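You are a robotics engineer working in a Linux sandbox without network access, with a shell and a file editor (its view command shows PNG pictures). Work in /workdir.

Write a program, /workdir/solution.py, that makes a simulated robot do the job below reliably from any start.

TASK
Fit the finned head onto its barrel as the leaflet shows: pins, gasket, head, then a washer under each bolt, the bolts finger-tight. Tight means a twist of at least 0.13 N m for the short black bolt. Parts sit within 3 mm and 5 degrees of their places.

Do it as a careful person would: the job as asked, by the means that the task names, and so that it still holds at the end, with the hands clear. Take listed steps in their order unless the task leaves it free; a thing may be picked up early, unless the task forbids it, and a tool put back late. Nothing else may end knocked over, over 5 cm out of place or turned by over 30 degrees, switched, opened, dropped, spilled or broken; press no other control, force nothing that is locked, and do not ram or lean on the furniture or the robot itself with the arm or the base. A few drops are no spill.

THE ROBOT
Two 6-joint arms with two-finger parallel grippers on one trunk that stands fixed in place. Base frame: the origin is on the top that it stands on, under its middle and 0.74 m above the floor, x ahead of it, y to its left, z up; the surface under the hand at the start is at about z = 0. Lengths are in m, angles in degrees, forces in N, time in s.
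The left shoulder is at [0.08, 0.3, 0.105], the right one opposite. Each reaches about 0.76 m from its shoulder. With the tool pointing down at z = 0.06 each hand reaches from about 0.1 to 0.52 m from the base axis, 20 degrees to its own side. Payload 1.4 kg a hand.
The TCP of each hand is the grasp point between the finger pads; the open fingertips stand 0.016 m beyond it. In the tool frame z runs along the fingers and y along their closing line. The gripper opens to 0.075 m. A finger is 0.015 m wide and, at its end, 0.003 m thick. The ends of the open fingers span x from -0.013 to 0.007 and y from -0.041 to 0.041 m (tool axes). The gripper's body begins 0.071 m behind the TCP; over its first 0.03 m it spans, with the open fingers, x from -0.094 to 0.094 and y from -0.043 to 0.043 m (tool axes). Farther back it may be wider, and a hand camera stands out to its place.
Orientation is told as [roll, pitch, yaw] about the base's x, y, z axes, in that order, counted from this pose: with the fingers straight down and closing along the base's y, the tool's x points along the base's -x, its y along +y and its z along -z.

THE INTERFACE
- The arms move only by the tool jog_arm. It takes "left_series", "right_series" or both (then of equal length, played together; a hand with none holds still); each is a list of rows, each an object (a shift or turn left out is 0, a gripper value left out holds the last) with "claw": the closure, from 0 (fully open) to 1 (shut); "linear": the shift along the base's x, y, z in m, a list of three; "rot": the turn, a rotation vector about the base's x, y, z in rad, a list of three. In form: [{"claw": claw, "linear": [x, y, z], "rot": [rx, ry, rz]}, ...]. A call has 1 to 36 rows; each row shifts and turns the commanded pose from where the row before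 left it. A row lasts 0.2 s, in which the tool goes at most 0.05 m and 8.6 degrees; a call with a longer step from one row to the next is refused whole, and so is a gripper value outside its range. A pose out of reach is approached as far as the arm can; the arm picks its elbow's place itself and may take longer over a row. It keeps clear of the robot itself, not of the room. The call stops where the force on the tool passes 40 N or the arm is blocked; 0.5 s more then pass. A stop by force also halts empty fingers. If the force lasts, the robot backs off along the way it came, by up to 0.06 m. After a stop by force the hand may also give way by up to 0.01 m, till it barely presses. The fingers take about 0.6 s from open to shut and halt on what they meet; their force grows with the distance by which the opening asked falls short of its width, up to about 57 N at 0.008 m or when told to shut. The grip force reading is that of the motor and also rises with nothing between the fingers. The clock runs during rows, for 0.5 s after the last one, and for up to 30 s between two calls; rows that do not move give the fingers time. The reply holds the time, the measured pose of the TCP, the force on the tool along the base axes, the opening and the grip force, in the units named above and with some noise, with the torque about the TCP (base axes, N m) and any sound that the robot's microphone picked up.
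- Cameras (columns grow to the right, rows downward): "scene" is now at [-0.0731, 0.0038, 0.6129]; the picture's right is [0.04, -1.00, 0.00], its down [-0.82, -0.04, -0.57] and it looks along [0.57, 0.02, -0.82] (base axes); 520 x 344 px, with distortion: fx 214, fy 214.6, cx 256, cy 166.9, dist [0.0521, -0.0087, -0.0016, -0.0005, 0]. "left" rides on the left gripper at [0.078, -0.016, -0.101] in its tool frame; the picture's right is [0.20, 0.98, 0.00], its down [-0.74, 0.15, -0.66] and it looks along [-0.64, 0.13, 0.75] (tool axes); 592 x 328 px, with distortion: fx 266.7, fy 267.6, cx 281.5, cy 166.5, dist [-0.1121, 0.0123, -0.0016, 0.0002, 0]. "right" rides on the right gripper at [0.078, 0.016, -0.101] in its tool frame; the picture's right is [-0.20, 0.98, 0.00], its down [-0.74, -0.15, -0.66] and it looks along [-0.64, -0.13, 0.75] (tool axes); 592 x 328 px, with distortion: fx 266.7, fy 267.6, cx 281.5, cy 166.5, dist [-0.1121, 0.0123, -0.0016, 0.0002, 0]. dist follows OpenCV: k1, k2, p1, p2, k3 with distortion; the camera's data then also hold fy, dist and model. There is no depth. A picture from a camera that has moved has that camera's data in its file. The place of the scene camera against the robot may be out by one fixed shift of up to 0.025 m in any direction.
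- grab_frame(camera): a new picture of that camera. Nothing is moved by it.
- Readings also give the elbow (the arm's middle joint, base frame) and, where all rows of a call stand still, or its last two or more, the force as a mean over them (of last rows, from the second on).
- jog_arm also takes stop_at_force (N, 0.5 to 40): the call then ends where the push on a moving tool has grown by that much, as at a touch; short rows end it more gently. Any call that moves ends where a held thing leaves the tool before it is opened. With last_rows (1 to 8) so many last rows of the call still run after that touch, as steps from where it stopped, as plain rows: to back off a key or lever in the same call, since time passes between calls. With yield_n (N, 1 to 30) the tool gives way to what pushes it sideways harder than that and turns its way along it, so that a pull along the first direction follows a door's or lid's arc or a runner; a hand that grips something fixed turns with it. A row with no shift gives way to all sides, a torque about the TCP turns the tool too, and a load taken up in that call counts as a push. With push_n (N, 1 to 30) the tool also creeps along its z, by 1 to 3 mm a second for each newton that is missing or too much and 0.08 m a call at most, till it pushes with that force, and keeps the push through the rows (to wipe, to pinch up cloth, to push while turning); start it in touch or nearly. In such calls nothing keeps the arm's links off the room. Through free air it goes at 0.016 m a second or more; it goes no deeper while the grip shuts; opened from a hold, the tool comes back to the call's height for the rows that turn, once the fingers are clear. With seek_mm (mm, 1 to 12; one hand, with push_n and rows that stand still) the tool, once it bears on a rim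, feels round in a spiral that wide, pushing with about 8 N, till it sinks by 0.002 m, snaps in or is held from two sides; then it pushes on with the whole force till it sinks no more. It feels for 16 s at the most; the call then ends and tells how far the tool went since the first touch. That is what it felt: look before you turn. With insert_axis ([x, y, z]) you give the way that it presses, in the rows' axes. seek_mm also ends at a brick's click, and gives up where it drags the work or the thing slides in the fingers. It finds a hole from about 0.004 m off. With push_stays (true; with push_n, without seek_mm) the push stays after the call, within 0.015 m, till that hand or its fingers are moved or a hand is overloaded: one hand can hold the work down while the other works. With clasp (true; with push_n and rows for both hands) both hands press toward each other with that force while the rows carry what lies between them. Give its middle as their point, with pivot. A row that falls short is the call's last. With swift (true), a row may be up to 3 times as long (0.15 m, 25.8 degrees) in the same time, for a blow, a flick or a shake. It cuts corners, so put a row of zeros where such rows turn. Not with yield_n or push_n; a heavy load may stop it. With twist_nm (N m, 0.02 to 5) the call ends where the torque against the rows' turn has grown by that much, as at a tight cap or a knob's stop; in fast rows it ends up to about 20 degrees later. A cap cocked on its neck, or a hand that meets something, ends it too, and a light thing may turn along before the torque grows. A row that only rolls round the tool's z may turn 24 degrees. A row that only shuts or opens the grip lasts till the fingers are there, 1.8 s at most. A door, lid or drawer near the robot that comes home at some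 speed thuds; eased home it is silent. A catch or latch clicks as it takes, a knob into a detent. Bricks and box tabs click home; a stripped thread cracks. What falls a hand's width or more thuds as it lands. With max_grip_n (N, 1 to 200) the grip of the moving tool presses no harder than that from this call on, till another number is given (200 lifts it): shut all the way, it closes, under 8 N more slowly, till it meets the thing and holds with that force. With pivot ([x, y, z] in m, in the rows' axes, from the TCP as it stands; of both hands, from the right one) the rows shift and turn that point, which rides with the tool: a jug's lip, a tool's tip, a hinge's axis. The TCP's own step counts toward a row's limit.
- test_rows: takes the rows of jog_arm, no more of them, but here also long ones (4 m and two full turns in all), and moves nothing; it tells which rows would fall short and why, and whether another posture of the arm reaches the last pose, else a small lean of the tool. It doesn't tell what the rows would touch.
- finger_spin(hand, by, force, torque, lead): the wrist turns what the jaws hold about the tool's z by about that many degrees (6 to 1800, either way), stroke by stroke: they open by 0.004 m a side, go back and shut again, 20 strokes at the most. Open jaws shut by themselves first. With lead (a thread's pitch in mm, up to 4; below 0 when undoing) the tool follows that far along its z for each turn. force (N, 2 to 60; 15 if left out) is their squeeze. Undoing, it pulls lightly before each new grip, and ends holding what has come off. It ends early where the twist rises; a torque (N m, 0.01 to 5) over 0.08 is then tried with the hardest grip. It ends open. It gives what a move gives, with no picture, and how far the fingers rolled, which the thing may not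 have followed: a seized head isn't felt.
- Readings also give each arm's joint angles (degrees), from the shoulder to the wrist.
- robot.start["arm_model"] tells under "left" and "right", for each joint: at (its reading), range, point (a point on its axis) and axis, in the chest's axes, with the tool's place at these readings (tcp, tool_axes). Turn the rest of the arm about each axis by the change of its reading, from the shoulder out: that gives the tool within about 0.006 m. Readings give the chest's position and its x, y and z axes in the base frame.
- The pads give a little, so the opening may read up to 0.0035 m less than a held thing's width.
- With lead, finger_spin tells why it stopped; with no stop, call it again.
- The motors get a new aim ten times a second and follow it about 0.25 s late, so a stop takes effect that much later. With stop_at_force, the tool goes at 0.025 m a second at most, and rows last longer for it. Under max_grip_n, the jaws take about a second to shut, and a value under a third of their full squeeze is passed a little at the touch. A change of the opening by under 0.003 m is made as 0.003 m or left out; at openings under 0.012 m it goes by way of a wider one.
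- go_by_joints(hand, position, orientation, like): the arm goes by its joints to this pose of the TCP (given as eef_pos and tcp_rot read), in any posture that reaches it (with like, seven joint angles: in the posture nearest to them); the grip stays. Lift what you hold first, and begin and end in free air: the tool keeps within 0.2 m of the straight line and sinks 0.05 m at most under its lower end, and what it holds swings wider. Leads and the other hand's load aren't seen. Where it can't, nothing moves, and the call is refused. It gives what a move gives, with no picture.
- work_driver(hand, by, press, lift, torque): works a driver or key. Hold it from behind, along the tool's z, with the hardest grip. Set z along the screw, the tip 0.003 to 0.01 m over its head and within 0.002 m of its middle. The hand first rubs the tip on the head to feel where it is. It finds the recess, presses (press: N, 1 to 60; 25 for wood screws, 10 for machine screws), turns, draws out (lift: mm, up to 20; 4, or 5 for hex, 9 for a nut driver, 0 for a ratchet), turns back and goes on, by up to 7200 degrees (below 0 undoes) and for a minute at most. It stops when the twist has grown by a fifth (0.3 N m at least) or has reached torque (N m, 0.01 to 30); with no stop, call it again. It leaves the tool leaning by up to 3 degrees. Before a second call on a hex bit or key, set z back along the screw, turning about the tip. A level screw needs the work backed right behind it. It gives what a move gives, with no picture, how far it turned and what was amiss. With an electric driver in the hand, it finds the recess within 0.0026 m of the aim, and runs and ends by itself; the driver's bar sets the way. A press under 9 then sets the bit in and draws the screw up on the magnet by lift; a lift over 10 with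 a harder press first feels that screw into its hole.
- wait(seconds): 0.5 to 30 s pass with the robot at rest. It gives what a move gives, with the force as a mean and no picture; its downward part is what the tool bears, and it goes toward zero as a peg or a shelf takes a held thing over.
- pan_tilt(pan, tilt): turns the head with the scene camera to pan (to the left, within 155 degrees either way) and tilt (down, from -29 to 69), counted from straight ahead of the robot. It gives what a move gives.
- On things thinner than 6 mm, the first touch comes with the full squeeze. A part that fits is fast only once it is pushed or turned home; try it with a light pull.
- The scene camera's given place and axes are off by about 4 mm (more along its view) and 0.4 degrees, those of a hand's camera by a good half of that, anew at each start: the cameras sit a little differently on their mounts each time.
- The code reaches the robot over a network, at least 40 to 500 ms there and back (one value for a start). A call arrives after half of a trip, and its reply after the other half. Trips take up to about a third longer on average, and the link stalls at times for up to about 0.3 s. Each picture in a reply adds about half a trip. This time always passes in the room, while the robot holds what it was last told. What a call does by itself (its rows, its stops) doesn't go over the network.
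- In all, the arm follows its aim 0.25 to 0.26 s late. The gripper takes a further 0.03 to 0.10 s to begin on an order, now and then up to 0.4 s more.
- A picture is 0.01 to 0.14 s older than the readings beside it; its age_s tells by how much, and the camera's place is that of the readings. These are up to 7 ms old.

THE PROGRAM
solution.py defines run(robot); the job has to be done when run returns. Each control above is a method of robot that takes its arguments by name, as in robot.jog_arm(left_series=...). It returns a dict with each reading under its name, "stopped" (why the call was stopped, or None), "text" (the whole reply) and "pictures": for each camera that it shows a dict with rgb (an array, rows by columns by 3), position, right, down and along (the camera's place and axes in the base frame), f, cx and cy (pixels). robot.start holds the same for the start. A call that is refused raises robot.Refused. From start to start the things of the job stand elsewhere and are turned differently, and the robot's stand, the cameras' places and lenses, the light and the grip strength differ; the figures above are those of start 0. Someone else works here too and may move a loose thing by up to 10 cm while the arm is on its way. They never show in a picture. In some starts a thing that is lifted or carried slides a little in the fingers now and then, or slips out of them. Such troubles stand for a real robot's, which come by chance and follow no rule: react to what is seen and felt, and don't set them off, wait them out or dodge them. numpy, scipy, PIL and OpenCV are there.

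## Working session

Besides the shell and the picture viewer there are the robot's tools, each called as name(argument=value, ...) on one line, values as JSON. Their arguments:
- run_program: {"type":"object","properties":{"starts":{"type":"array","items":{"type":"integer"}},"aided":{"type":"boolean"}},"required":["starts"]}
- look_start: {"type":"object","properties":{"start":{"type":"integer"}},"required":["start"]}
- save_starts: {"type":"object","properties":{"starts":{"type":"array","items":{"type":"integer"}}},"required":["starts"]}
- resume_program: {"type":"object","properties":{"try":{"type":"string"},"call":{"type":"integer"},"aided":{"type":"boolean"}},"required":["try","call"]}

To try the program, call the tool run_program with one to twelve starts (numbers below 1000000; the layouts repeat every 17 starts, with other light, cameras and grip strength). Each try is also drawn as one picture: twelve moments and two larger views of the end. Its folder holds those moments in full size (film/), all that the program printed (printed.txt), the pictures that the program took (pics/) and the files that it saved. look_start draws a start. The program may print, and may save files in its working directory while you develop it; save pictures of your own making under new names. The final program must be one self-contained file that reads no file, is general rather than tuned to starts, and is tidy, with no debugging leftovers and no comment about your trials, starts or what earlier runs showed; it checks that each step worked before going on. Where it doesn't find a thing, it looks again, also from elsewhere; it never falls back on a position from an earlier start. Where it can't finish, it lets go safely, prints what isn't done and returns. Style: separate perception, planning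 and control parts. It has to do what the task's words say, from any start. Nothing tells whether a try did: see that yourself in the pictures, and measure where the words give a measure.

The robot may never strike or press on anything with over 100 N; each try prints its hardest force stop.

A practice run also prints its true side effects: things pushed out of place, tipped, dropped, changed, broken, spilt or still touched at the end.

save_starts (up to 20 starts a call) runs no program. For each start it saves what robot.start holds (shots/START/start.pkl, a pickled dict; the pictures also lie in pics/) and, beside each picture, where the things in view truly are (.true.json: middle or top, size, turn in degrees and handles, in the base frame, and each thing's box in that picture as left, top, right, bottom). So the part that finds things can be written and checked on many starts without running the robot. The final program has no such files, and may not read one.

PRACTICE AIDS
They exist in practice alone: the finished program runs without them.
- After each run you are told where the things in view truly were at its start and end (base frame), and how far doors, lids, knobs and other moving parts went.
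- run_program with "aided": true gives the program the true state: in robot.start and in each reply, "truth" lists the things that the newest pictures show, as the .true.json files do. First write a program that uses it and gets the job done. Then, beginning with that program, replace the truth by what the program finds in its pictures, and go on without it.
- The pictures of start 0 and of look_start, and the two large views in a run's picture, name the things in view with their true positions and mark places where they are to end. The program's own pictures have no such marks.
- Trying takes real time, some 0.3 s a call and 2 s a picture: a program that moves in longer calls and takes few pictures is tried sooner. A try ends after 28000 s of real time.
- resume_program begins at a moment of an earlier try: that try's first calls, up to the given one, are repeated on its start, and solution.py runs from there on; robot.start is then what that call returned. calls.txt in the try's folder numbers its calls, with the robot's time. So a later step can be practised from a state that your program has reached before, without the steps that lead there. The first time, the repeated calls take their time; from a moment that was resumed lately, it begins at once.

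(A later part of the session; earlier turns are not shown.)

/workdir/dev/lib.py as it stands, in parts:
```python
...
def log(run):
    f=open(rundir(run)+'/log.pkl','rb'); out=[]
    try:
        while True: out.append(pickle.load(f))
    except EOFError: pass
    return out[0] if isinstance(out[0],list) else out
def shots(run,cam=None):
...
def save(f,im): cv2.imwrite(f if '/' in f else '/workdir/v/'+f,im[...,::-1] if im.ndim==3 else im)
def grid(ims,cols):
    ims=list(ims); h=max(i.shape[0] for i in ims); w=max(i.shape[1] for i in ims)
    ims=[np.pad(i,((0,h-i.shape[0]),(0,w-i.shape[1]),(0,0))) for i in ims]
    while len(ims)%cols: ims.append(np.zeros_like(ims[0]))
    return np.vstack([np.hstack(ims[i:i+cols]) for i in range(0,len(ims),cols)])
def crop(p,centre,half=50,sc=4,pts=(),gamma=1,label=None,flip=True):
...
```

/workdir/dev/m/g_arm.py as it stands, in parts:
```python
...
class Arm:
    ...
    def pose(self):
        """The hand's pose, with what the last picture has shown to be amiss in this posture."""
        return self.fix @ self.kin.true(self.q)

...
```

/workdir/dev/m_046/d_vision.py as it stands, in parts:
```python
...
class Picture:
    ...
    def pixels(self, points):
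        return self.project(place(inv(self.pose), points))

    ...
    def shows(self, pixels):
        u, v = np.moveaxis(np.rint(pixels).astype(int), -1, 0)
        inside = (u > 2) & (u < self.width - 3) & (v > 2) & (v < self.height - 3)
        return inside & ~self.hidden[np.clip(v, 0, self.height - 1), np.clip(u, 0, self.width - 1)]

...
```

View /workdir/v/a.png

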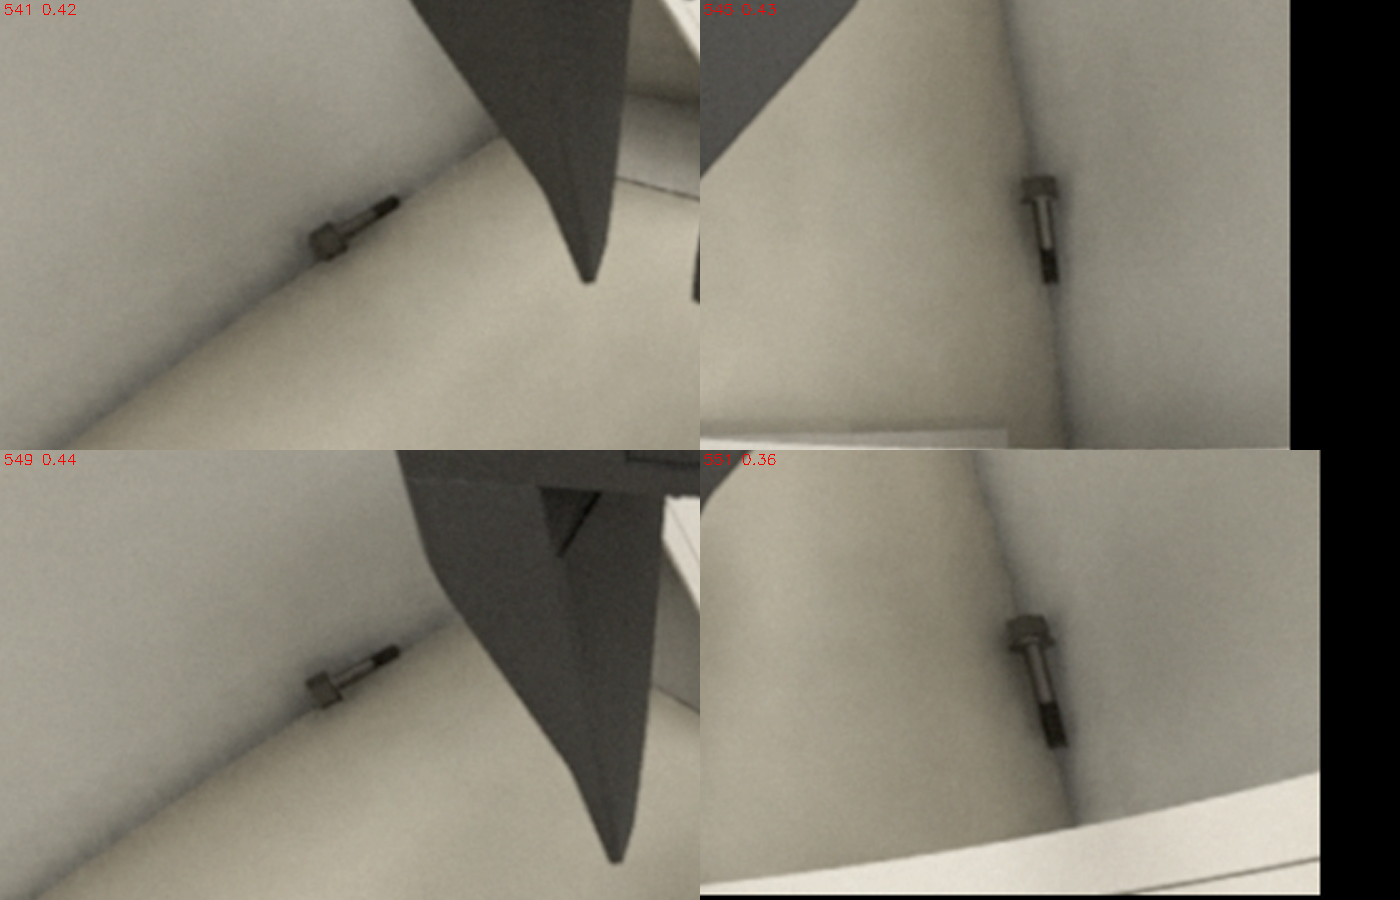

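```bash
cd /workdir/dev; cat > t1.py <<'E'
from lib import *
for s in (88,89,91,90,95,96,85,86,87,92,94,99):
    out=[]
    for name,k,r,x in log('047_start%d'%s)[1:]:
        if name=='jog_arm':
            for a in ('left','right'):
                if a+'_series' in k and r[a+'_gripper_force']>15 and r[a+'_eef_pos'][2]>0.215: out.append('%d%s%.2f'%(x['n'],a[0],r[a+'_eef_pos'][2]))
    print(s,*out)
E
python3 t1.py | cut -c1-220; cat m/f_plan.py
```

```text
88 206r0.28 343r0.23 344r0.23 455l0.22 536r0.24 537r0.22 597r0.28 598r0.22 616r0.23 626r0.23
89 222r0.25 416r0.24 449r0.24 499r0.23
91 327r0.22 357r0.22 402r0.25 403r0.22 463r0.24 464r0.22
90 373r0.22 500r0.23 557r0.35
95 218l0.28 340r0.23 351r0.22 353r0.22 354r0.22 428r0.26 429r0.23 432r0.22 434r0.22 435r0.22 436r0.22 437r0.22 440r0.22 444r0.22 446r0.22 447r0.22 491r0.32 492r0.23 495r0.22 496r0.22 497r0.22 498r0.22 499r0.22 543r0.23 5
96 351r0.23 363r0.23 415r0.32 416r0.23 421r0.22 422r0.22 423r0.22 427r0.23 433r0.22 434r0.22 435r0.22 436r0.22 437r0.22 440r0.22 441r0.22 442r0.22 443r0.22 444r0.22 445r0.22 446r0.22 447r0.22 493r0.24 494r0.24 497r0.22 4
85 202l0.28 328r0.22 331r0.22 372r0.22 393r0.22 428r0.23 475r0.22 476r0.22 484r0.23 494r0.23 546r0.31 547r0.22 559r0.22 562r0.22 587r0.31 588r0.22
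86 190r0.25 329r0.22 332r0.22 359l0.28 362l0.22 396r0.22 425r0.22 555r0.38 556r0.22
87 213r0.22 490r0.30 536r0.29 610r0.24
92 333r0.23 336r0.23 367r0.23 368r0.23 371r0.22 372r0.22 373r0.22 374r0.22 375r0.22 376r0.22 377r0.22 378r0.22 379r0.22 380r0.22 381r0.23 384r0.22 385r0.22 386r0.22 387r0.22 388r0.22 389r0.22 390r0.22 391r0.22 392r0.22 3
94 360r0.28 362r0.22 397r0.22
99 339r0.23 342r0.23 372l0.28 410l0.28 463r0.31 464r0.23 467r0.22 468r0.22 471r0.22 513r0.23 514r0.23 517r0.22 518r0.22 519r0.22


# ---------------------------------------------------------------- planning: room to move

def skin(corners, spacing):
    """Points all over the surface of a convex body."""
    points = []
    for a, b, c in corners[ConvexHull(corners).simplices]:
        n = int(np.ceil(max(norm(a - b), norm(b - c), norm(c - a)) / spacing))
        points += [a + (b - a) * i / n + (c - a) * j / n for i in range(n + 1) for j in range(n + 1 - i)]
    points = np.array(points)
    _, first = np.unique(np.rint(points / (0.8 * spacing)), axis=0, return_index=True)
    return np.vstack([corners, points[first]])


FINGER_SKIN = np.vstack([skin(FINGER_HULLS[0], 0.004), skin(FINGER_HULLS[1], 0.009)])
BODY_SKIN = np.vstack([skin(box_corners((-0.094, 0.008), (-0.043, 0.043), (-0.071, -0.101)), 0.018),
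                       skin(box_corners((-0.078, -0.01), (-0.034, 0.034), (-0.101, -0.2)), 0.025),
                       skin(box_corners((0, 0.075), (-0.025, 0.025), (-0.115, -0.135)), 0.025)])
WRIST_SKIN = place(turn(1, 90), np.vstack([ring(z, 0.03, 14) for z in (0.04, 0.055, 0.07, 0.085)] + [ring(0.085, 0.015, 6)]))
CAMERA_SKIN = skin(box_corners((-0.022, 0.022), (-0.022, 0.022), (-0.025, 0.002)), 0.012)
TABLE = Block.on(np.eye(4), 0.3, 0, -0.2, 0, 1.5, 1.5)
MAST = Block.rod(np.zeros(3), np.array([-0.05, 0, 0.65]), 0.05)
PARKED = np.array([-25, -5, 75, 80, 90, 0.0])
RANDOM = np.random.default_rng(0)
ARMS_APART = 0.038     # the robot itself stops arms that come too near each other


def arm_blocks(kin, q, width, margin=0.0):
    """An arm from its foot to its hand, as obstacles."""
    frames = kin.true_links(q)
    joints, hand = [f[:3, 3] for f in frames], frames[-1]
    blocks = [Block.rod(kin.base, kin.base + 0.1 * Z, 0.06), Block.rod(joints[1], joints[2], 0.045),
              Block.rod(joints[2], joints[3], 0.055), Block.rod(joints[3], joints[4], 0.045),
              Block.on(hand, 0.008, 0, -0.2, -0.075, 0.105, 0.055),
              Block.on(hand, -0.035, 0, -0.075, -0.035, 0.043, max(width / 2 + 0.026, 0.055)),
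              Block.on(hand, -0.02, 0, -0.035, -0.012, 0.027, width / 2 + 0.017),
              Block.on(hand, -0.01, 0, -0.012, 0.003, 0.017, width / 2 + 0.007),
              Block.on(hand, -0.003, 0, 0.003, 0.015, 0.01, width / 2 + 0.004),
              Block.rod(joints[4], place(frames[4], 0.06 * X), 0.03)]
    for block in blocks:
        block.margin = margin
    return blocks


class Room:
    """Tells how much room an arm has among obstacles, and finds it ways between them."""
    AMPLE = 0.07

    def __init__(self, kin, blocks, width, load=None):
        self.kin, self.blocks, self.load = kin, list(blocks), load
        self.fingers = np.vstack(both_fingers(FINGER_SKIN, width))
        self.body = np.vstack([BODY_SKIN, place(kin.nominal_mount, CAMERA_SKIN)])
        self.inverses, self.halves = np.array([b.inverse for b in self.blocks]), np.array([b.half for b in self.blocks])
        self.margins = np.array([b.margin for b in self.blocks])

    def gaps(self, points, ample=AMPLE):
        """The least distance of these points from each obstacle."""
        middle = points.mean(0)
        beyond = np.abs(self.inverses[:, :3] @ np.r_[middle, 1]) - self.halves
        near = norm(np.maximum(beyond, 0), axis=1) < norm(points - middle, axis=1).max() + ample + self.margins
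        return np.array([min(b.distance(points).min() - b.margin, ample) if n else ample for b, n in zip(self.blocks, near)])

    def all_gaps(self, q, ample=AMPLE):
        """The room of fingers, hand, limbs and load at each obstacle, and of the hand at its own arm."""
        frames = self.kin.true_links(q)
        joints = np.array([f[:3, 3] for f in frames])
        limbs = np.vstack([np.linspace(joints[2], joints[3], 7), joints[4:5]])
        fingers = place(frames[-1], self.fingers)
        body = np.vstack([place(frames[-1], self.body), place(frames[4], WRIST_SKIN)])
        own = [Block.rod(self.kin.base, self.kin.base + 0.1 * Z, 0.06), Block.rod(joints[1], joints[2], 0.045)]
        outreach = place(inv(frames[1]), joints[4])[0] - 0.02     # the wrist keeps off the first joint's axis
        gaps = [self.gaps(fingers, ample), self.gaps(body, ample), self.gaps(limbs, ample + 0.05) - 0.05,
                [min(b.distance(np.vstack([body, fingers[::20]])).min() + 0.01, ample) for b in own], [min(outreach, ample)]]
        if self.load is not None:
            gaps.append(self.gaps(place(frames[-1], self.load), ample))
        return np.concatenate(gaps)

    def round_all(self, q, ample=AMPLE):
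        return self.all_gaps(q, ample).min()

    def strain(self, pose, lift):
        """How tight and awkward it is for the hand to come down to a pose; infinite where it can't."""
        fingers = np.minimum(*[self.gaps(place(shift(0, 0, up) @ pose, self.fingers), 0.005) for up in (0, 0.008)])
        if fingers.min() < -0.0012:
            return np.inf
        q, above = self.kin.solve(pose, 4, 1), self.kin.solve(shift(0, 0, lift) @ pose, 3, 1)
        if q is None or above is None:
            return np.inf
        rest = self.all_gaps(q, 0.02)[len(self.blocks):]
        if rest.min() < 0.004:
            return np.inf
        limits = np.clip(1 - np.minimum(q - LOWER, UPPER - q) / 15, 0, 1)
        awkward = np.array([max(0, q[0] - 60) / 40, min(0, q[1]) / 40, (q[4] - 90) / 82, q[5] / 200])
        return (2 * ((1 - fingers / 0.005) ** 3).sum() + 2 * ((1 - np.minimum(rest, 0.02) / 0.02) ** 2).sum()
                + limits @ limits + awkward @ awkward)

    def passes(self, way, wanted):
        """Whether a way keeps the wanted room, save where one of its ends is tighter."""
        ends = [(self.kin.true(q)[:3, 3], self.all_gaps(q, wanted + 0.003) - 0.002) for q in (way[0], way[-1])]
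        for a, b in zip(way, way[1:]):
            count = int(np.abs(b - a).max() / 2.0) + 2
            for share in sorted(np.linspace(0, 1, count), key=lambda s: abs(s - 0.5)):
                q = a + (b - a) * share
                point = self.kin.true(q)[:3, 3]
                least = np.min([gaps + 0.2 * norm(point - end) for end, gaps in ends], 0)
                if (self.all_gaps(q, wanted + 0.003) < np.minimum(least, wanted)).any():
                    return False
        return True

    def plain_ways(self, start, goal):
        for up, down in sorted(itertools.product((0, 6, 14, 25, 40), repeat=2), key=sum):
            yield [self.lifted(start, up), self.lifted(goal, down)]
        for lift in (0, 10):
            yield [self.lifted(start, lift), np.r_[start[0], PARKED[1:]], np.r_[goal[0], PARKED[1:]], self.lifted(goal, lift)]

    def roundabout_ways(self, start, goal):
        for _ in range(150):
            blend = RANDOM.dirichlet((1, 1, 1), 6)
            via = np.clip((blend * np.c_[start, goal, PARKED]).sum(1) + RANDOM.normal(0, 8, 6), LOWER + 5, UPPER - 5)
            if self.round_all(via) > 0.02:
                yield [self.lifted(start, RANDOM.choice((0, 8))), via, self.lifted(goal, RANDOM.choice((0, 8)))]

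    def route(self, start, goal, wanted=0.025, thorough=False):
        """Joint waypoints from start to goal, lifting the arm or going round where the direct way is tight."""
        kinds = [(self.plain_ways, wanted), (self.plain_ways, 0.55 * wanted)]
        kinds += [(self.roundabout_ways, 0.55 * wanted), (self.plain_ways, 0.005), (self.roundabout_ways, 0.005)] * thorough
        for ways, room in kinds:
            for middle in ways(start, goal):
                way = [start, *middle, goal]
                if self.passes(way, room):
                    return [b for a, b in zip(way, way[1:]) if np.abs(b - a).max() > 0] or [goal]
        raise NoRoom("no free way for the arm")

    @staticmethod
    def lifted(q, angle):
        return np.clip(q - angle * np.array([0, 0.75, 0.25, 0, 0, 0]), np.minimum(LOWER + 3, q), np.maximum(UPPER - 3, q))


# ---------------------------------------------------------------- planning: where to look from
def azimuth(kin, point):
    return np.arctan2(point[1] - kin.base[1], point[0] - kin.base[0]) / DEG


def viewpoints(kin, targets, distances, tilts, count=250, swing=90):
    """Joints, and the camera's pose at them, for many looks at one of the targets."""
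    for _ in range(count):
        point = targets[RANDOM.integers(len(targets))]
        pose = (turn(2, azimuth(kin, point) + RANDOM.uniform(-swing, swing)) @ turn(0, RANDOM.uniform(-25, 25))
                @ tool_pose((0, 0, 0), 0, RANDOM.uniform(*tilts)))
        sight = place(pose @ kin.mount @ turn(0, RANDOM.uniform(2, 22)), Z * RANDOM.uniform(*distances))
        q = kin.solve(shift(*(point - sight)) @ pose, 4, 1)
        if q is not None:
            yield q, kin.true(q) @ kin.mount


class Coverage:
    """Counts from how many directions the spots of an area have been seen well."""
    WORTH = np.array([1, 0.8, 0.45, 0.1])

    def __init__(self, spots, weights, blocks):
        self.spots, self.weights, self.blocks = spots, weights, blocks
        self.count, self.rays = np.zeros(len(spots)), []

    def news(self, lens, camera):
        rays = camera[:3, 3] - self.spots
        good = view_of(lens, camera, self.spots, self.blocks) & (unit(rays)[:, 2] > 0.5)
        fresh = np.min([np.ones(len(rays))] + [norm(unit(rays) - old, axis=1) / 0.45 for old in self.rays], 0)
        return good * fresh * np.clip((0.46 - norm(rays, axis=1)) / 0.16, 0, 1), np.where(good[:, None], unit(rays), 9)

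    def gain(self, lens, camera):
        worth = np.interp(self.count, range(len(self.WORTH)), self.WORTH)
        return (self.news(lens, camera)[0] * worth) @ self.weights / self.weights.sum()

    def add(self, picture):
        news, rays = self.news(picture, picture.pose)
        self.count += news
        self.rays.append(rays)
```

```bash
cd /workdir/dev; f(){ echo "== $1"; awk -v a=$2 -v b=$3 '{ n=$1; sub(/\[/,"",n); if (n+0>0) c=n+0; if (c>=a && c<=b) print }' ../runs/047_start$1/out.txt | grep -v -E "register|view merit|brass" | cut -c1-175; }; f 90 385 425; f 91 415 445; f 85 345 362; f 86 478 500; f 87 552 580
```

```text
== 90
[388 792s c67]    measure bolt score 0.78 shown 0.71 [ 1.3  -0.45  1.04 -0.62 -1.31 -0.01] {vs true [-1.4 -0.7  0.6] tilt 1}
[388 792s c67]    miss [-1.21 -2.03 -3.06  0.51 -1.08 -1.95] {vs true [-1.4 -0.7  0.6] tilt 1}
[398 806s c68]    slipped? support 0.31 -> 0.70 [ 13.34  -0.28  -0.15  -0.4  -14.18  -0.05]
[398 806s c68]    measure bolt score 0.82 shown 0.80 [ 0.  0. -0.  0. -0. -0.] {vs true [-1.5 -0.5  0.2] tilt 10}
[398 806s c68]    miss [ -7.03 -10.18   2.78  -9.22   4.91  -1.22] {vs true [-1.5 -0.5  0.2] tilt 10}
   [stop] 400 jog_arm stopped in row 10 (right hand): the arm was blocked; the commanded pose is now the measured one
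trying again, because the arm stopped in row 10 (right hand): the arm was blocked
   at [('persist', 2668), ('fit_part', 2587), ('fit_in', 2471), ('line_up', 2409), ('settle', 1814), ('nudge', 1800), ('run_through', 1757)]
[418 855s c70]    inspect washer score 0.89 shown 1.00 [ 1.42  1.34 -0.01  0.16  0.1  -0.  ] {vs true [ 0.6 -0.6 -0. ] tilt 0}
[418 855s c76] PLAN bolt left cost 0.5  at [ 325.53 -156.61   35.9 ] tilt 22 -> 35
[420 865s c76]    confirm 0.05 [-0.05 -0.51 -0.07] {vs true [22.8 18.6 19.7] tilt 83}
trying again, because a bolt isn't where it was
   at [('persist', 2668), ('fit_part', 2586), ('fetch', 2335), ('approach', 2258)]
== 91
[420 955s c97]    inspect bolt score 0.62 shown 1.00 [-0.29 -0.4   0.07 -0.04  0.2  -0.  ] {vs true [-0.2 -0.4  0.6] tilt 0}
[421 958s c97] CHECKPOINT s11 call 421
[421 958s c97] ===== 11 bolt 3
[421 958s c110] PLAN bolt right cost 7.4 detour at [ 410.38 -296.25   16.65] tilt 40 -> 40
[423 976s c110]    confirm 0.48 [ 0.94 -0.14  0.57] {vs true [-0.9  0.4  1.7] tilt 83}
[425 979s c110]    confirm 0.60 [-0.13 -0.38  0.12] {vs true [-0.5 -0.1  1.4] tilt 83}
[427 984s c110]    at grip [ 1.38  1.28 19.43 -0.11 -1.8   0.38] F [-10.2  -1.9  15.6]
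trying again, because the hand doesn't get to the bolt
   at [('persist', 2668), ('fit_part', 2586), ('fetch', 2335), ('approach', 2274)]
[434 1006s c113]    inspect washer score 0.82 shown 1.00 [-0.4   0.76 -0.13  0.12 -0.08  0.  ] {vs true [-0.4 -0.2 -0.1] tilt 0}
[434 1006s c127] PLAN bolt right cost 8.3 detour at [ 410.95 -296.79   17.13] tilt 40 -> 40
[436 1027s c128]    confirm 0.56 [-0.39  0.14  0.33] {vs true [-0.5  0.   1.5] tilt 83}
[438 1030s c128]    confirm 0.61 [ 0.55 -0.25 -0.3 ] {vs true [ 0.2 -0.2  1. ] tilt 83}
[440 1035s c128]    at grip [ 0.28  0.75  0.24 -0.17 -0.17 -0.46] F [0.5 0.5 0.5]
[441 1037s c128]    gripped 0.0569
== 85
[346 724s c72]    confirm 0.74 [-0.56 -1.83 -0.12] {vs true [ 1.2 -1.4 -1.4] tilt 0}
[348 726s c73]    confirm 0.80 [ 0.43 -0.51  0.19] {vs true [ 1.4 -1.6 -1.2] tilt 0}
[354 737s c73]    at grip [ 0.43  0.15 -4.85  0.67  0.41 -0.73] F [-0.3  0.9 -0.5]
trying again, because the hand doesn't get to the bolt
   at [('persist', 2668), ('fit_part', 2586), ('fetch', 2335), ('approach', 2274)]
[360 753s c75]    inspect washer score 0.87 shown 1.00 [-0.27  0.11  0.05  0.11  0.03 -0.  ] {vs true [-0.7  0.5  0.1] tilt 0}
[360 753s c81] PLAN bolt right cost 1.0  at [ 448.17 -163.89   36.34] tilt 35 -> 35
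[362 764s c81]    confirm 0.65 [ 0.3  -0.26 -0.11] {vs true [ 1.  -1.2 -0.8] tilt 0}
== 86
[478 992s c98]    inspect washer score 0.87 shown 0.97 [ 1.11  0.47  0.06  0.02  0.05 -0.  ] {vs true [ 0.2 -0.5  0.1] tilt 0}
[478 992s c104] PLAN bolt right cost 3.1 detour at [ 426.63 -457.35    8.3 ] tilt -8 -> -7
[480 1001s c104]    confirm 0.92 [-0.05  0.62 -0.48] {vs true [-0.7 -0.2 -0.3] tilt 83}
[482 1004s c104]    confirm 0.99 [ 0.21 -0.01 -0.29] {vs true [-0.5 -0.1 -0.6] tilt 83}
[488 1015s c104]    at grip [ 0.8  -1.12  4.94 -0.52 -1.13  0.15] F [ 0.3 -0.5 -0.4]
trying again, because the hand doesn't get to the bolt
   at [('persist', 2668), ('fit_part', 2586), ('fetch', 2335), ('approach', 2274)]
[496 1039s c106]    inspect washer score 0.85 shown 0.98 [ 1.14  0.45  0.05  0.02  0.02 -0.  ] {vs true [ 0.2 -0.5  0. ] tilt 0}
[496 1039s c113] PLAN bolt right cost 4.1 detour at [ 426.81 -456.76    7.57] tilt -8 -> -7
[498 1050s c113]    confirm 0.89 [-0.06  0.06 -0.14] {vs true [-0.5 -0.2 -0.7] tilt 83}
[500 1053s c113]    confirm 0.99 [ 0.17 -0.08 -0.09] {vs true [-0.4 -0.2 -0.9] tilt 83}
== 87
[557 1260s c112]    inspect bolt score 0.63 shown 1.00 [-0.57 -0.19  0.21 -0.42  0.44  0.  ] {vs true [-0.1 -0.5  0.7] tilt 0}
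[558 1263s c112] CHECKPOINT s11 call 558
[558 1263s c112] ===== 11 bolt 3
trying again, because no grip reaches the bolt
   at [('persist', 2668), ('fit_part', 2586), ('fetch', 2333), ('plan', 2226)]
[567 1294s c118]    candidate bolt 0.72 [ 381.26 -264.65   16.34] L {vs true [ 2.9 -0.1  0.4] tilt 83}
[567 1294s c124] PLAN bolt right cost 6.1 detour at [ 381.26 -264.65   16.34] tilt -4 -> -4
[569 1308s c124]    confirm 0.71 [1.07 0.13 0.16] {vs true [3.8 0.1 0.7] tilt 83}
[571 1311s c124]    confirm 0.92 [0.11 0.12 0.29] {vs true [4.  0.2 1. ] tilt 83}
[574 1318s c124]    at grip [ 1.12  0.44 23.71  1.05 -1.13  0.  ] F [-0.2 -2.7 12.9]
trying again, because the hand doesn't get to the bolt
   at [('persist', 2668), ('fit_part', 2586), ('fetch', 2335), ('approach', 2274)]
```

```bash
cd /workdir/dev; cat > t1.py <<'E'
from lib import *
def m(run,a,b):
    print(run)
    for name,k,r,x in log(run)[1:]:
        if a<=x['n']<=b and name=='jog_arm':
            s='left' if 'left_series' in k else 'right'
            print(x['n'],len(k[s+'_series']),np.array(r[s+'_eef_pos'])*1000,np.delete(r[s+'_joint angles'],2),'dq aim',np.round(x[s][3]-x[s][0],1),'F',r[s+'_wrist_force'],r[s+'_gripper_width'])
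m('047_start90',373,400); m('047_start85',349,354); m('047_start86',483,488)
E
python3 t1.py | cut -c1-200; grep -E "^\[3(7[0-9]|8[0-8]) " ../runs/047_start90/out.txt | cut -c1-160; grep "PLAN bolt" ../runs/047_start90/out.txt | head -1
```

```text
047_start90
373 21 [347.   20.4 216.3] [48.  28.6 47.6 79.2 88.1 -5.8] dq aim [ 36.2  12.5 -38.1  24.1   0.5   1.7] F [0.7, 0.2, -0.7] 0.019
376 8 [346.2  19.1 196.2] [47.9 27.6 53.9 75.6 88.1 -5.4] dq aim [ 0.2 -1.9  6.9 -4.1 -0.2  0.7] F [-0.1, 0.0, -1.9] 0.019
377 4 [345.8  19.6 193.8] [47.8 28.1 53.6 76.  88.  -3.4] dq aim [ 0.  -0.2 -0.2  0.  -0.1  2.2] F [-1.4, -1.7, -1.3] 0.019
378 4 [345.   18.6 196.8] [47.8 28.1 52.8 76.7 88.1 -3.4] dq aim [-0.1 -0.6 -0.2  0.  -0.1  0.2] F [-2.8, -1.1, -1.4] 0.019
379 4 [345.9  19.4 194.2] [47.8 28.6 52.8 76.7 88.1 -3.3] dq aim [-0.1 -0.2 -0.2 -0.6  0.   0.3] F [-0.6, -1.8, -1.8] 0.019
380 4 [346.3  20.1 195.7] [47.8 28.6 52.4 76.7 88.1 -3.3] dq aim [-0.1 -0.6 -0.2 -0.5 -0.   0.2] F [-1.3, -0.7, -1.0] 0.019
381 4 [346.5  20.  196.3] [47.7 28.7 52.1 76.9 88.  -3.5] dq aim [-0.1 -0.4 -0.2 -0.2 -0.   0.1] F [-1.6, -1.8, -2.3] 0.019
382 4 [347.5  20.7 196.7] [47.7 29.3 51.1 77.4 88.  -3.5] dq aim [-0.1 -0.3 -0.2 -0.  -0.1  0.1] F [-2.0, -1.1, -2.1] 0.019
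383 4 [346.3  19.6 195.8] [47.7 29.7 50.3 78.5 88.1 -3.3] dq aim [-0.1 -0.5 -0.2  0.1 -0.1  0.3] F [-1.5, -0.7, -1.2] 0.019
384 4 [347.5  21.  198.8] [47.7 30.1 49.2 78.7 88.1 -3.2] dq aim [-0.1 -0.7 -0.2 -0.7  0.   0.4] F [-1.2, -0.8, -1.9] 0.019
385 4 [348.3  21.4 197.4] [47.7 30.7 48.4 79.3 88.1 -3.2] dq aim [-0.1 -0.3 -0.2 -0.2  0.   0.2] F [0.8, -0.3, -0.3] 0.019
386 4 [346.8  21.5 197.8] [47.7 30.8 48.2 79.7 86.6 -7.1] dq aim [-0.1 -0.6 -0.2 -0.1 -1.3 -3.8] F [-1.2, -0.5, -1.5] 0.019
389 4 [347.   20.9 197.5] [47.7 31.3 47.4 80.4 86.6 -7.8] dq aim [-0.1 -0.4 -0.2 -0.2  0.1 -0.3] F [-2.1, -1.2, -1.7] 0.019
390 4 [348.7  22.4 202.3] [47.7 31.4 46.1 80.7 86.6 -7.6] dq aim [-0.1 -0.5 -0.2 -0.5  0.1  0.5] F [-1.6, -2.0, -2.5] 0.019
391 4 [348.3  22.3 201.8] [47.6 31.4 46.2 80.6 86.7 -7. ] dq aim [-0.1 -0.7  1.2 -0.7  0.1  0.8] F [-0.7, -0.8, -1.1] 0.019
392 4 [348.1  21.8 200.7] [47.6 31.4 46.5 80.6 86.6 -7.2] dq aim [-0.1 -0.7  1.7 -0.8  0.1  0.2] F [0.0, 0.5, 0.8] 0.019
393 4 [347.7  21.2 193.5] [47.6 32.4 46.4 81.2 86.7 -7.1] dq aim [-0.1 -0.   1.1 -0.1  0.   0.5] F [-0.1, 0.9, -0.7] 0.019
394 4 [347.   20.9 193.6] [47.6 32.3 46.4 81.3 86.7 -6.6] dq aim [-0.1 -1.1  1.1 -0.5  0.1  0.8] F [-0.5, 0.7, -0.8] 0.019
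395 4 [347.1  20.9 193.7] [47.5 32.4 46.4 81.4 86.7 -6.6] dq aim [-0.1 -1.2  1.1 -0.7  0.1  0.3] F [-0.6, -1.2, -1.3] 0.0158
396 4 [347.   20.8 193.9] [47.5 32.2 46.5 81.3 86.6 -6.6] dq aim [-0.1 -1.5  1.1 -0.7  0.1  0.3] F [0.8, 1.2, 1.3] 0.0158
399 5 [388.4  64.  200.4] [47.5 48.6 17.5 86.4 86.6 -8.4] dq aim [ -0.1  16.1 -30.    6.4   0.   -1.5] F [1.2, 1.6, -1.2] 0.0158
400 16 [410.1  70.2  61.7] [ 46.6  63.4  21.3  81.6  87.2 -10.3] dq aim [ -0.1  69.1 -15.2   1.4  -0.8  -3.4] F [-1.8, -1.7, 2.4] 0.0158
047_start85
349 4 [ 315.8 -154.5   94.2] [60.3 36.2 67.2 43.7 89.3  1.7] dq aim [ 0.1 -0.3 -0.2 -0.1 -0.8 -0.6] F [-0.1, -0.1, 0.1] 0.0281
350 8 [ 317.6 -155.    70.6] [60.4 36.1 73.  37.3 90.4  2.3] dq aim [ 0.3 -0.8  6.1 -6.6  0.8  0.6] F [1.6, -1.6, 0.4] 0.0281
351 4 [ 316.3 -156.    73.7] [60.4 35.7 73.  37.4 89.6  2. ] dq aim [ 0.1 -0.5 -0.2  0.2 -0.7 -0.3] F [0.1, -0.1, 0.2] 0.0281
352 4 [ 315.  -152.8   68. ] [60.3 36.2 73.  38.2 89.5  1.6] dq aim [ 0.1 -0.1 -0.2  0.5  0.  -0.4] F [-0.4, -0.2, 0.7] 0.0281
353 4 [ 316.1 -155.7   78.1] [60.4 35.2 73.  37.5 89.6  1.6] dq aim [ 0.  -0.9 -0.2 -0.5  0.  -0.1] F [-0.3, -0.3, 0.5] 0.0281
354 4 [ 316.  -154.4   67.2] [60.4 36.4 72.9 37.8 89.7  1.6] dq aim [ 0.1  0.6 -0.2  0.1  0.2 -0.1] F [-0.3, 0.9, -0.5] 0.0281
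047_start86
483 4 [ 405.7 -466.8   44.9] [-20.1  38.5  72.4  73.5  93.6 -38.4] dq aim [ 0.1 -0.2 -0.2 -0.1 -0.6  1. ] F [0.9, 0.3, -0.2] 0.0278
484 8 [ 404.9 -465.7   23.7] [-19.6  39.1  76.6  68.8  94.4 -38.8] dq aim [ 0.4  1.1  3.3 -4.3  0.7 -0.7] F [-0.8, 0.2, 0.2] 0.0278
485 4 [ 406.9 -466.9   23.2] [-19.7  39.1  76.5  68.4  94.1 -39.6] dq aim [ 0.1  0.1 -0.2 -0.3 -0.1 -0.7] F [-0.1, 0.2, -0.7] 0.0278
486 4 [ 406.5 -467.3   23.2] [-19.8  39.1  76.5  68.4  94.2 -39.3] dq aim [ 0.   0.2 -0.2  0.3  0.2  0.2] F [1.7, -1.2, 0.5] 0.0278
487 4 [ 404.2 -466.9   19. ] [-19.9  39.8  76.5  68.7  94.2 -39.3] dq aim [-0.1  0.4 -0.2  0.4  0.3  0. ] F [0.0, 0.1, -0.5] 0.0278
488 4 [ 405.9 -468.6   26.9] [-19.9  38.5  76.6  68.5  94.5 -39.3] dq aim [-0.1 -0.6 -0.2  0.2  0.4  0.2] F [0.3, -0.5, -0.4] 0.0278
[372 768s c67]    view merit 3.05 sight [ 0.2  -0.22 -0.18]
[375 773s c67]    measure bolt score 0.85 shown 0.71 [ 1.5  -0.54  1.35 -0.59 -1.06 -0.  ] {vs true [-1.2 -0.6  0.3] tilt 2}
[388 792s c67]    measure bolt score 0.78 shown 0.71 [ 1.3  -0.45  1.04 -0.62 -1.31 -0.01] {vs true [-1.4 -0.7  0.6] tilt 1}
[388 792s c67]    miss [-1.21 -2.03 -3.06  0.51 -1.08 -1.95] {vs true [-1.4 -0.7  0.6] tilt 1}
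[359 734s c65] PLAN bolt right cost 0.6  at [ 448.32 -211.73   36.09] tilt 25 -> 25
```

```bash
cd /workdir/dev; rm -f ../v/a.png; f(){ echo "== $1"; awk -v a=$2 -v b=$3 '{ n=$1; sub(/\[/,"",n); if (n+0>0) c=n+0; if (c>=a && c<=b) print }' ../runs/047_start$1/out.txt | grep -v -E "register|view merit|brass|   at \[" | cut -c1-175; }; f 87 575 612; grep -E "candidate bolt|PLAN bolt" ../runs/047_start87/out.txt ../runs/046_start53/out.txt | cut -c19-170 | head -30; cat > t1.py <<'E'
from lib import *
ims=[]
for p in shots('047_start87'):
    if p.cam=='right' and 558<p.n<590 and p.shows(p.pixels(np.array([.378,-.265,.016]))) and norm(p.pose[:3,3]-(.378,-.265,0))<.3:
        ims.append(crop(p,(.378,-.265,.016),(90,70),2.5,gamma=0.7))
save('a.png',grid(ims[:9],3))
E
python3 t1.py; sed -n 1,40p m/b_parts.py
```

```text
== 87
[581 1341s c127]    inspect washer score 0.91 shown 1.00 [ 0.33 -0.17 -0.01 -0.02 -0.01 -0.  ] {vs true [ 0.  -0.1 -0. ] tilt 0}
[581 1341s c135] PLAN bolt right cost 7.3 detour at [ 382.32 -264.36   16.93] tilt -4 -> -4
[583 1355s c135]    confirm 0.77 [0.03 0.02 0.15] {vs true [3.  0.2 1.2] tilt 83}
[585 1359s c135]    confirm 0.93 [ 0.03 -0.05 -0.03] {vs true [3.  0.2 1.1] tilt 83}
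[588 1366s c135]    at grip [-0.22 -0.77 -0.68  0.04  0.33  0.54] F [ 0.1  0.8 -0.5]
[589 1368s c135]    gripped 0.018
[600 1402s c137] PLAN bolt right cost 1.1  at [ 304.59 -145.83   16.17] tilt -38 -> 44
[602 1408s c137]    confirm 0.88 [ 0.61  0.02 -0.14] {vs true [ 1.8 -0.3 -0.4] tilt 83}
[604 1411s c138]    confirm 1.03 [ 0.06 -0.05 -0.04] {vs true [ 1.9 -0.2 -0.5] tilt 83}
[605 1414s c138]    at grip [-0.47 -0.11  0.9   0.76  0.16 -0.26] F [ 0.9 -1.1  0.9]
[606 1416s c138]    gripped 0.0176
7/out.txt:[52 140s c15]    candidate bolt 1.12 [ 405.09 -350.36    8.44] L {vs true [3.8 0.2 0.5] tilt 83}
7/out.txt:[52 140s c15]    candidate bolt 0.90 [ 374.72 -201.49   16.61] L {vs true [2.4 0.1 0.7] tilt 83}
7/out.txt:[52 140s c15]    candidate bolt 0.88 [ 366.45 -111.74   16.45] L {vs true [ 2.1 -0.1  0.5] tilt 83}
7/out.txt:[387 866s c60]    candidate bolt 0.93 [ 366.09 -111.47   16.63] L {vs true [1.8 0.1 0.7] tilt 83}
7/out.txt:[387 866s c60]    candidate bolt 0.87 [ 404.62 -350.04    8.43] L {vs true [3.3 0.5 0.5] tilt 83}
7/out.txt:[387 866s c60]    candidate bolt 0.84 [ 374.37 -201.31   16.56] L {vs true [2.  0.3 0.6] tilt 83}
7/out.txt:[387 866s c60]    candidate bolt 0.71 [ 382.03 -264.59   16.42] L {vs true [2.7 1.  0.5] tilt 83}
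7/out.txt:[387 866s c74] PLAN bolt right cost 2.4 detour at [ 405.09 -350.36    8.44] tilt -8 -> -7
7/out.txt:[408 928s c80] PLAN bolt right cost 0.7  at [ 281.98 -126.49   16.17] tilt -38 -> 44
7/out.txt:[455 1029s c94] PLAN bolt right cost 2.6 detour at [ 366.45 -111.74   16.45] tilt 8 -> 8
7/out.txt:[473 1085s c99] PLAN bolt right cost 0.8  at [ 340.09 -371.37    8.22] tilt -30 -> 52
7/out.txt:[524 1184s c109] PLAN bolt right cost 2.9  at [ 374.72 -201.49   16.61] tilt -22 -> 60
7/out.txt:[567 1294s c118]    candidate bolt 0.72 [ 381.26 -264.65   16.34] L {vs true [ 2.9 -0.1  0.4] tilt 83}
7/out.txt:[567 1294s c124] PLAN bolt right cost 6.1 detour at [ 381.26 -264.65   16.34] tilt -4 -> -4
7/out.txt:[581 1341s c135] PLAN bolt right cost 7.3 detour at [ 382.32 -264.36   16.93] tilt -4 -> -4
7/out.txt:[600 1402s c137] PLAN bolt right cost 1.1  at [ 304.59 -145.83   16.17] tilt -38 -> 44
3/out.txt:[52 120s c21]    candidate bolt 1.11 [ 403.76 -349.47    8.6 ] L {vs true [ 3.9 -0.3  0.6] tilt 83}
3/out.txt:[52 120s c21]    candidate bolt 0.99 [ 365.15 -110.71   16.47] L {vs true [ 2.3 -0.6  0.5] tilt 83}
3/out.txt:[52 120s c21]    candidate bolt 0.93 [ 373.5  -200.51   16.45] L {vs true [ 2.7 -0.4  0.5] tilt 83}
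3/out.txt:[52 120s c21]    candidate bolt 0.60 [ 374.95 -267.44   17.32] L {vs true [-2.9 -3.3  1.3] tilt 83}
3/out.txt:[302 602s c55]    candidate bolt 0.93 [ 403.54 -349.05    8.55] L {vs true [3.7 0.1 0.6] tilt 83}
3/out.txt:[302 602s c55]    candidate bolt 0.89 [ 365.03 -110.9    16.56] L {vs true [ 2.2 -0.8  0.6] tilt 83}
3/out.txt:[302 602s c55]    candidate bolt 0.85 [ 373.73 -200.64   16.34] L {vs true [ 2.9 -0.5  0.3] tilt 83}
3/out.txt:[302 602s c55]    candidate bolt 0.81 [ 381.56 -264.04   15.5 ] L {vs true [ 3.7  0.1 -0.5] tilt 83}
3/out.txt:[302 602s c68] PLAN bolt right cost 2.3  at [ 373.5  -200.51   16.45] tilt -29 -> 52
3/out.txt:[340 693s c79] PLAN bolt right cost 2.4 detour at [ 403.76 -349.47    8.6 ] tilt -8 -> -7
3/out.txt:[357 740s c84] PLAN bolt right cost 0.7  at [ 281.85 -127.48   16.17] tilt -38 -> 44
3/out.txt:[387 812s c93] PLAN bolt right cost 2.8 detour at [ 365.15 -110.71   16.47] tilt 8 -> 8
3/out.txt:[405 860s c97] PLAN bolt right cost 1.0  at [ 292.95 -136.3    16.17] tilt -22 -> 60
3/out.txt:[434 914s c104] PLAN bolt right cost 7.2 detour at [ 381.56 -264.04   15.5 ] tilt -5 -> -4


# ---------------------------------------------------------------- perception: the parts

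# The barrel's and the gasket's frames lie in their top faces, all others at the thing's bottom
# (a bolt's at its tip). The fronts point along -y.
BOARD_Z, DECK_Z, GASKET_Z = 0.008, 0.090, 0.024
GASKET_THICKNESS, BOSS_HEIGHT, WASHER_THICKNESS = 0.002, 0.032, 0.004
PIN_LENGTH, PIN_DEPTH, SHANK_LENGTH, FLANGE_TOP, BOLT_LENGTH = 0.024, 0.012, 0.045, 0.0463, 0.058
BOLT_HOLES = np.array([(0.038, 0.034), (-0.038, 0.034), (-0.038, -0.034), (0.038, -0.034)])
PIN_HOLES = np.array([(0.043, -0.008), (-0.043, -0.008)])
LEAFLET_FOOT, LEAFLET_TOP = np.array([0.2105, -0.0925, 0.013]), np.array([0.2105, 0.054, 0.265])

# Boxes are (x, y, low, high, half x, half y), cylinders (x, y, low, high, radius).
BODIES = {
    "barrel": [(0, 0, -0.09, 0, 0.058, 0.054), (0, 0, -0.09, -0.076, 0.085, 0.072)],
    "gasket": [(0, 0, -0.002, 0, 0.056, 0.052), (0, -0.063, -0.002, 0, 0.014, 0.011)],
    "head": [(0, 0, 0, BOSS_HEIGHT, 0.056, 0.052), (0, 0, 0, 0.0522, 0.014), (0, 0, 0, 0.0555, 0.0093)],
    "gasket board": [(0, 0, 0, 0.008, 0.105, 0.105), (0.07, -0.0025, 0.008, 0.0182, 0.014, 0.045),
                     (-0.0045, 0.01, 0.008, 0.022, 0.005, 0.06), (-0.0665, 0.01, 0.008, 0.022, 0.005, 0.06)],
    "bolt board": [(0, 0, 0, 0.008, 0.135, 0.105), (0, 0.075, 0.008, 0.038, 0.1, 0.014),
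                   (0.0555, -0.021, 0.008, 0.016, 0.004, 0.06), (0.1055, -0.021, 0.008, 0.016, 0.004, 0.06)],
    "pin": [(0, 0, 0, PIN_LENGTH, 0.005)],
    "washer": [(0, 0, 0, WASHER_THICKNESS, 0.0115)],
    "bolt": [(0, 0, 0.0012, SHANK_LENGTH, 0.00473), (0, 0, SHANK_LENGTH, FLANGE_TOP, 0.01035),
             (0, 0, FLANGE_TOP, BOLT_LENGTH, 0.0088)]}


def plate_outline(bolt_hole, pin_hole, bore, shade):
    return np.vstack([arc(x, y, 0, bolt_hole, 16, shade) for x, y in BOLT_HOLES]
                     + [arc(x, y, 0, pin_hole, 16, shade) for x, y in PIN_HOLES]
                     + [arc(0, 0, 0, bore, 40), rounded_box(0.056, 0.052, 0.012, 0)])


def head_top():
    fins = [segment((k * 0.0102 + s * 0.0015, -s * half, 0.03), (k * 0.0102 + s * 0.0015, s * half, 0.03), count, 1)
            for k in range(-5, 6) for s in (1, -1) for half, count in [(0.05, 10) if abs(k) < 3 else (0.018, 4)]]
    bosses = [arc(x, y, BOSS_HEIGHT, radius, count, shade) for x, y in BOLT_HOLES
              for radius, count, shade in ((0.0135, 26, 0), (0.0056, 16, -1))]
    return np.vstack(fins + bosses + [arc(0, 0, 0.0522, 0.014, 24), arc(0, 0, 0.0555, 0.0093, 20)])
```

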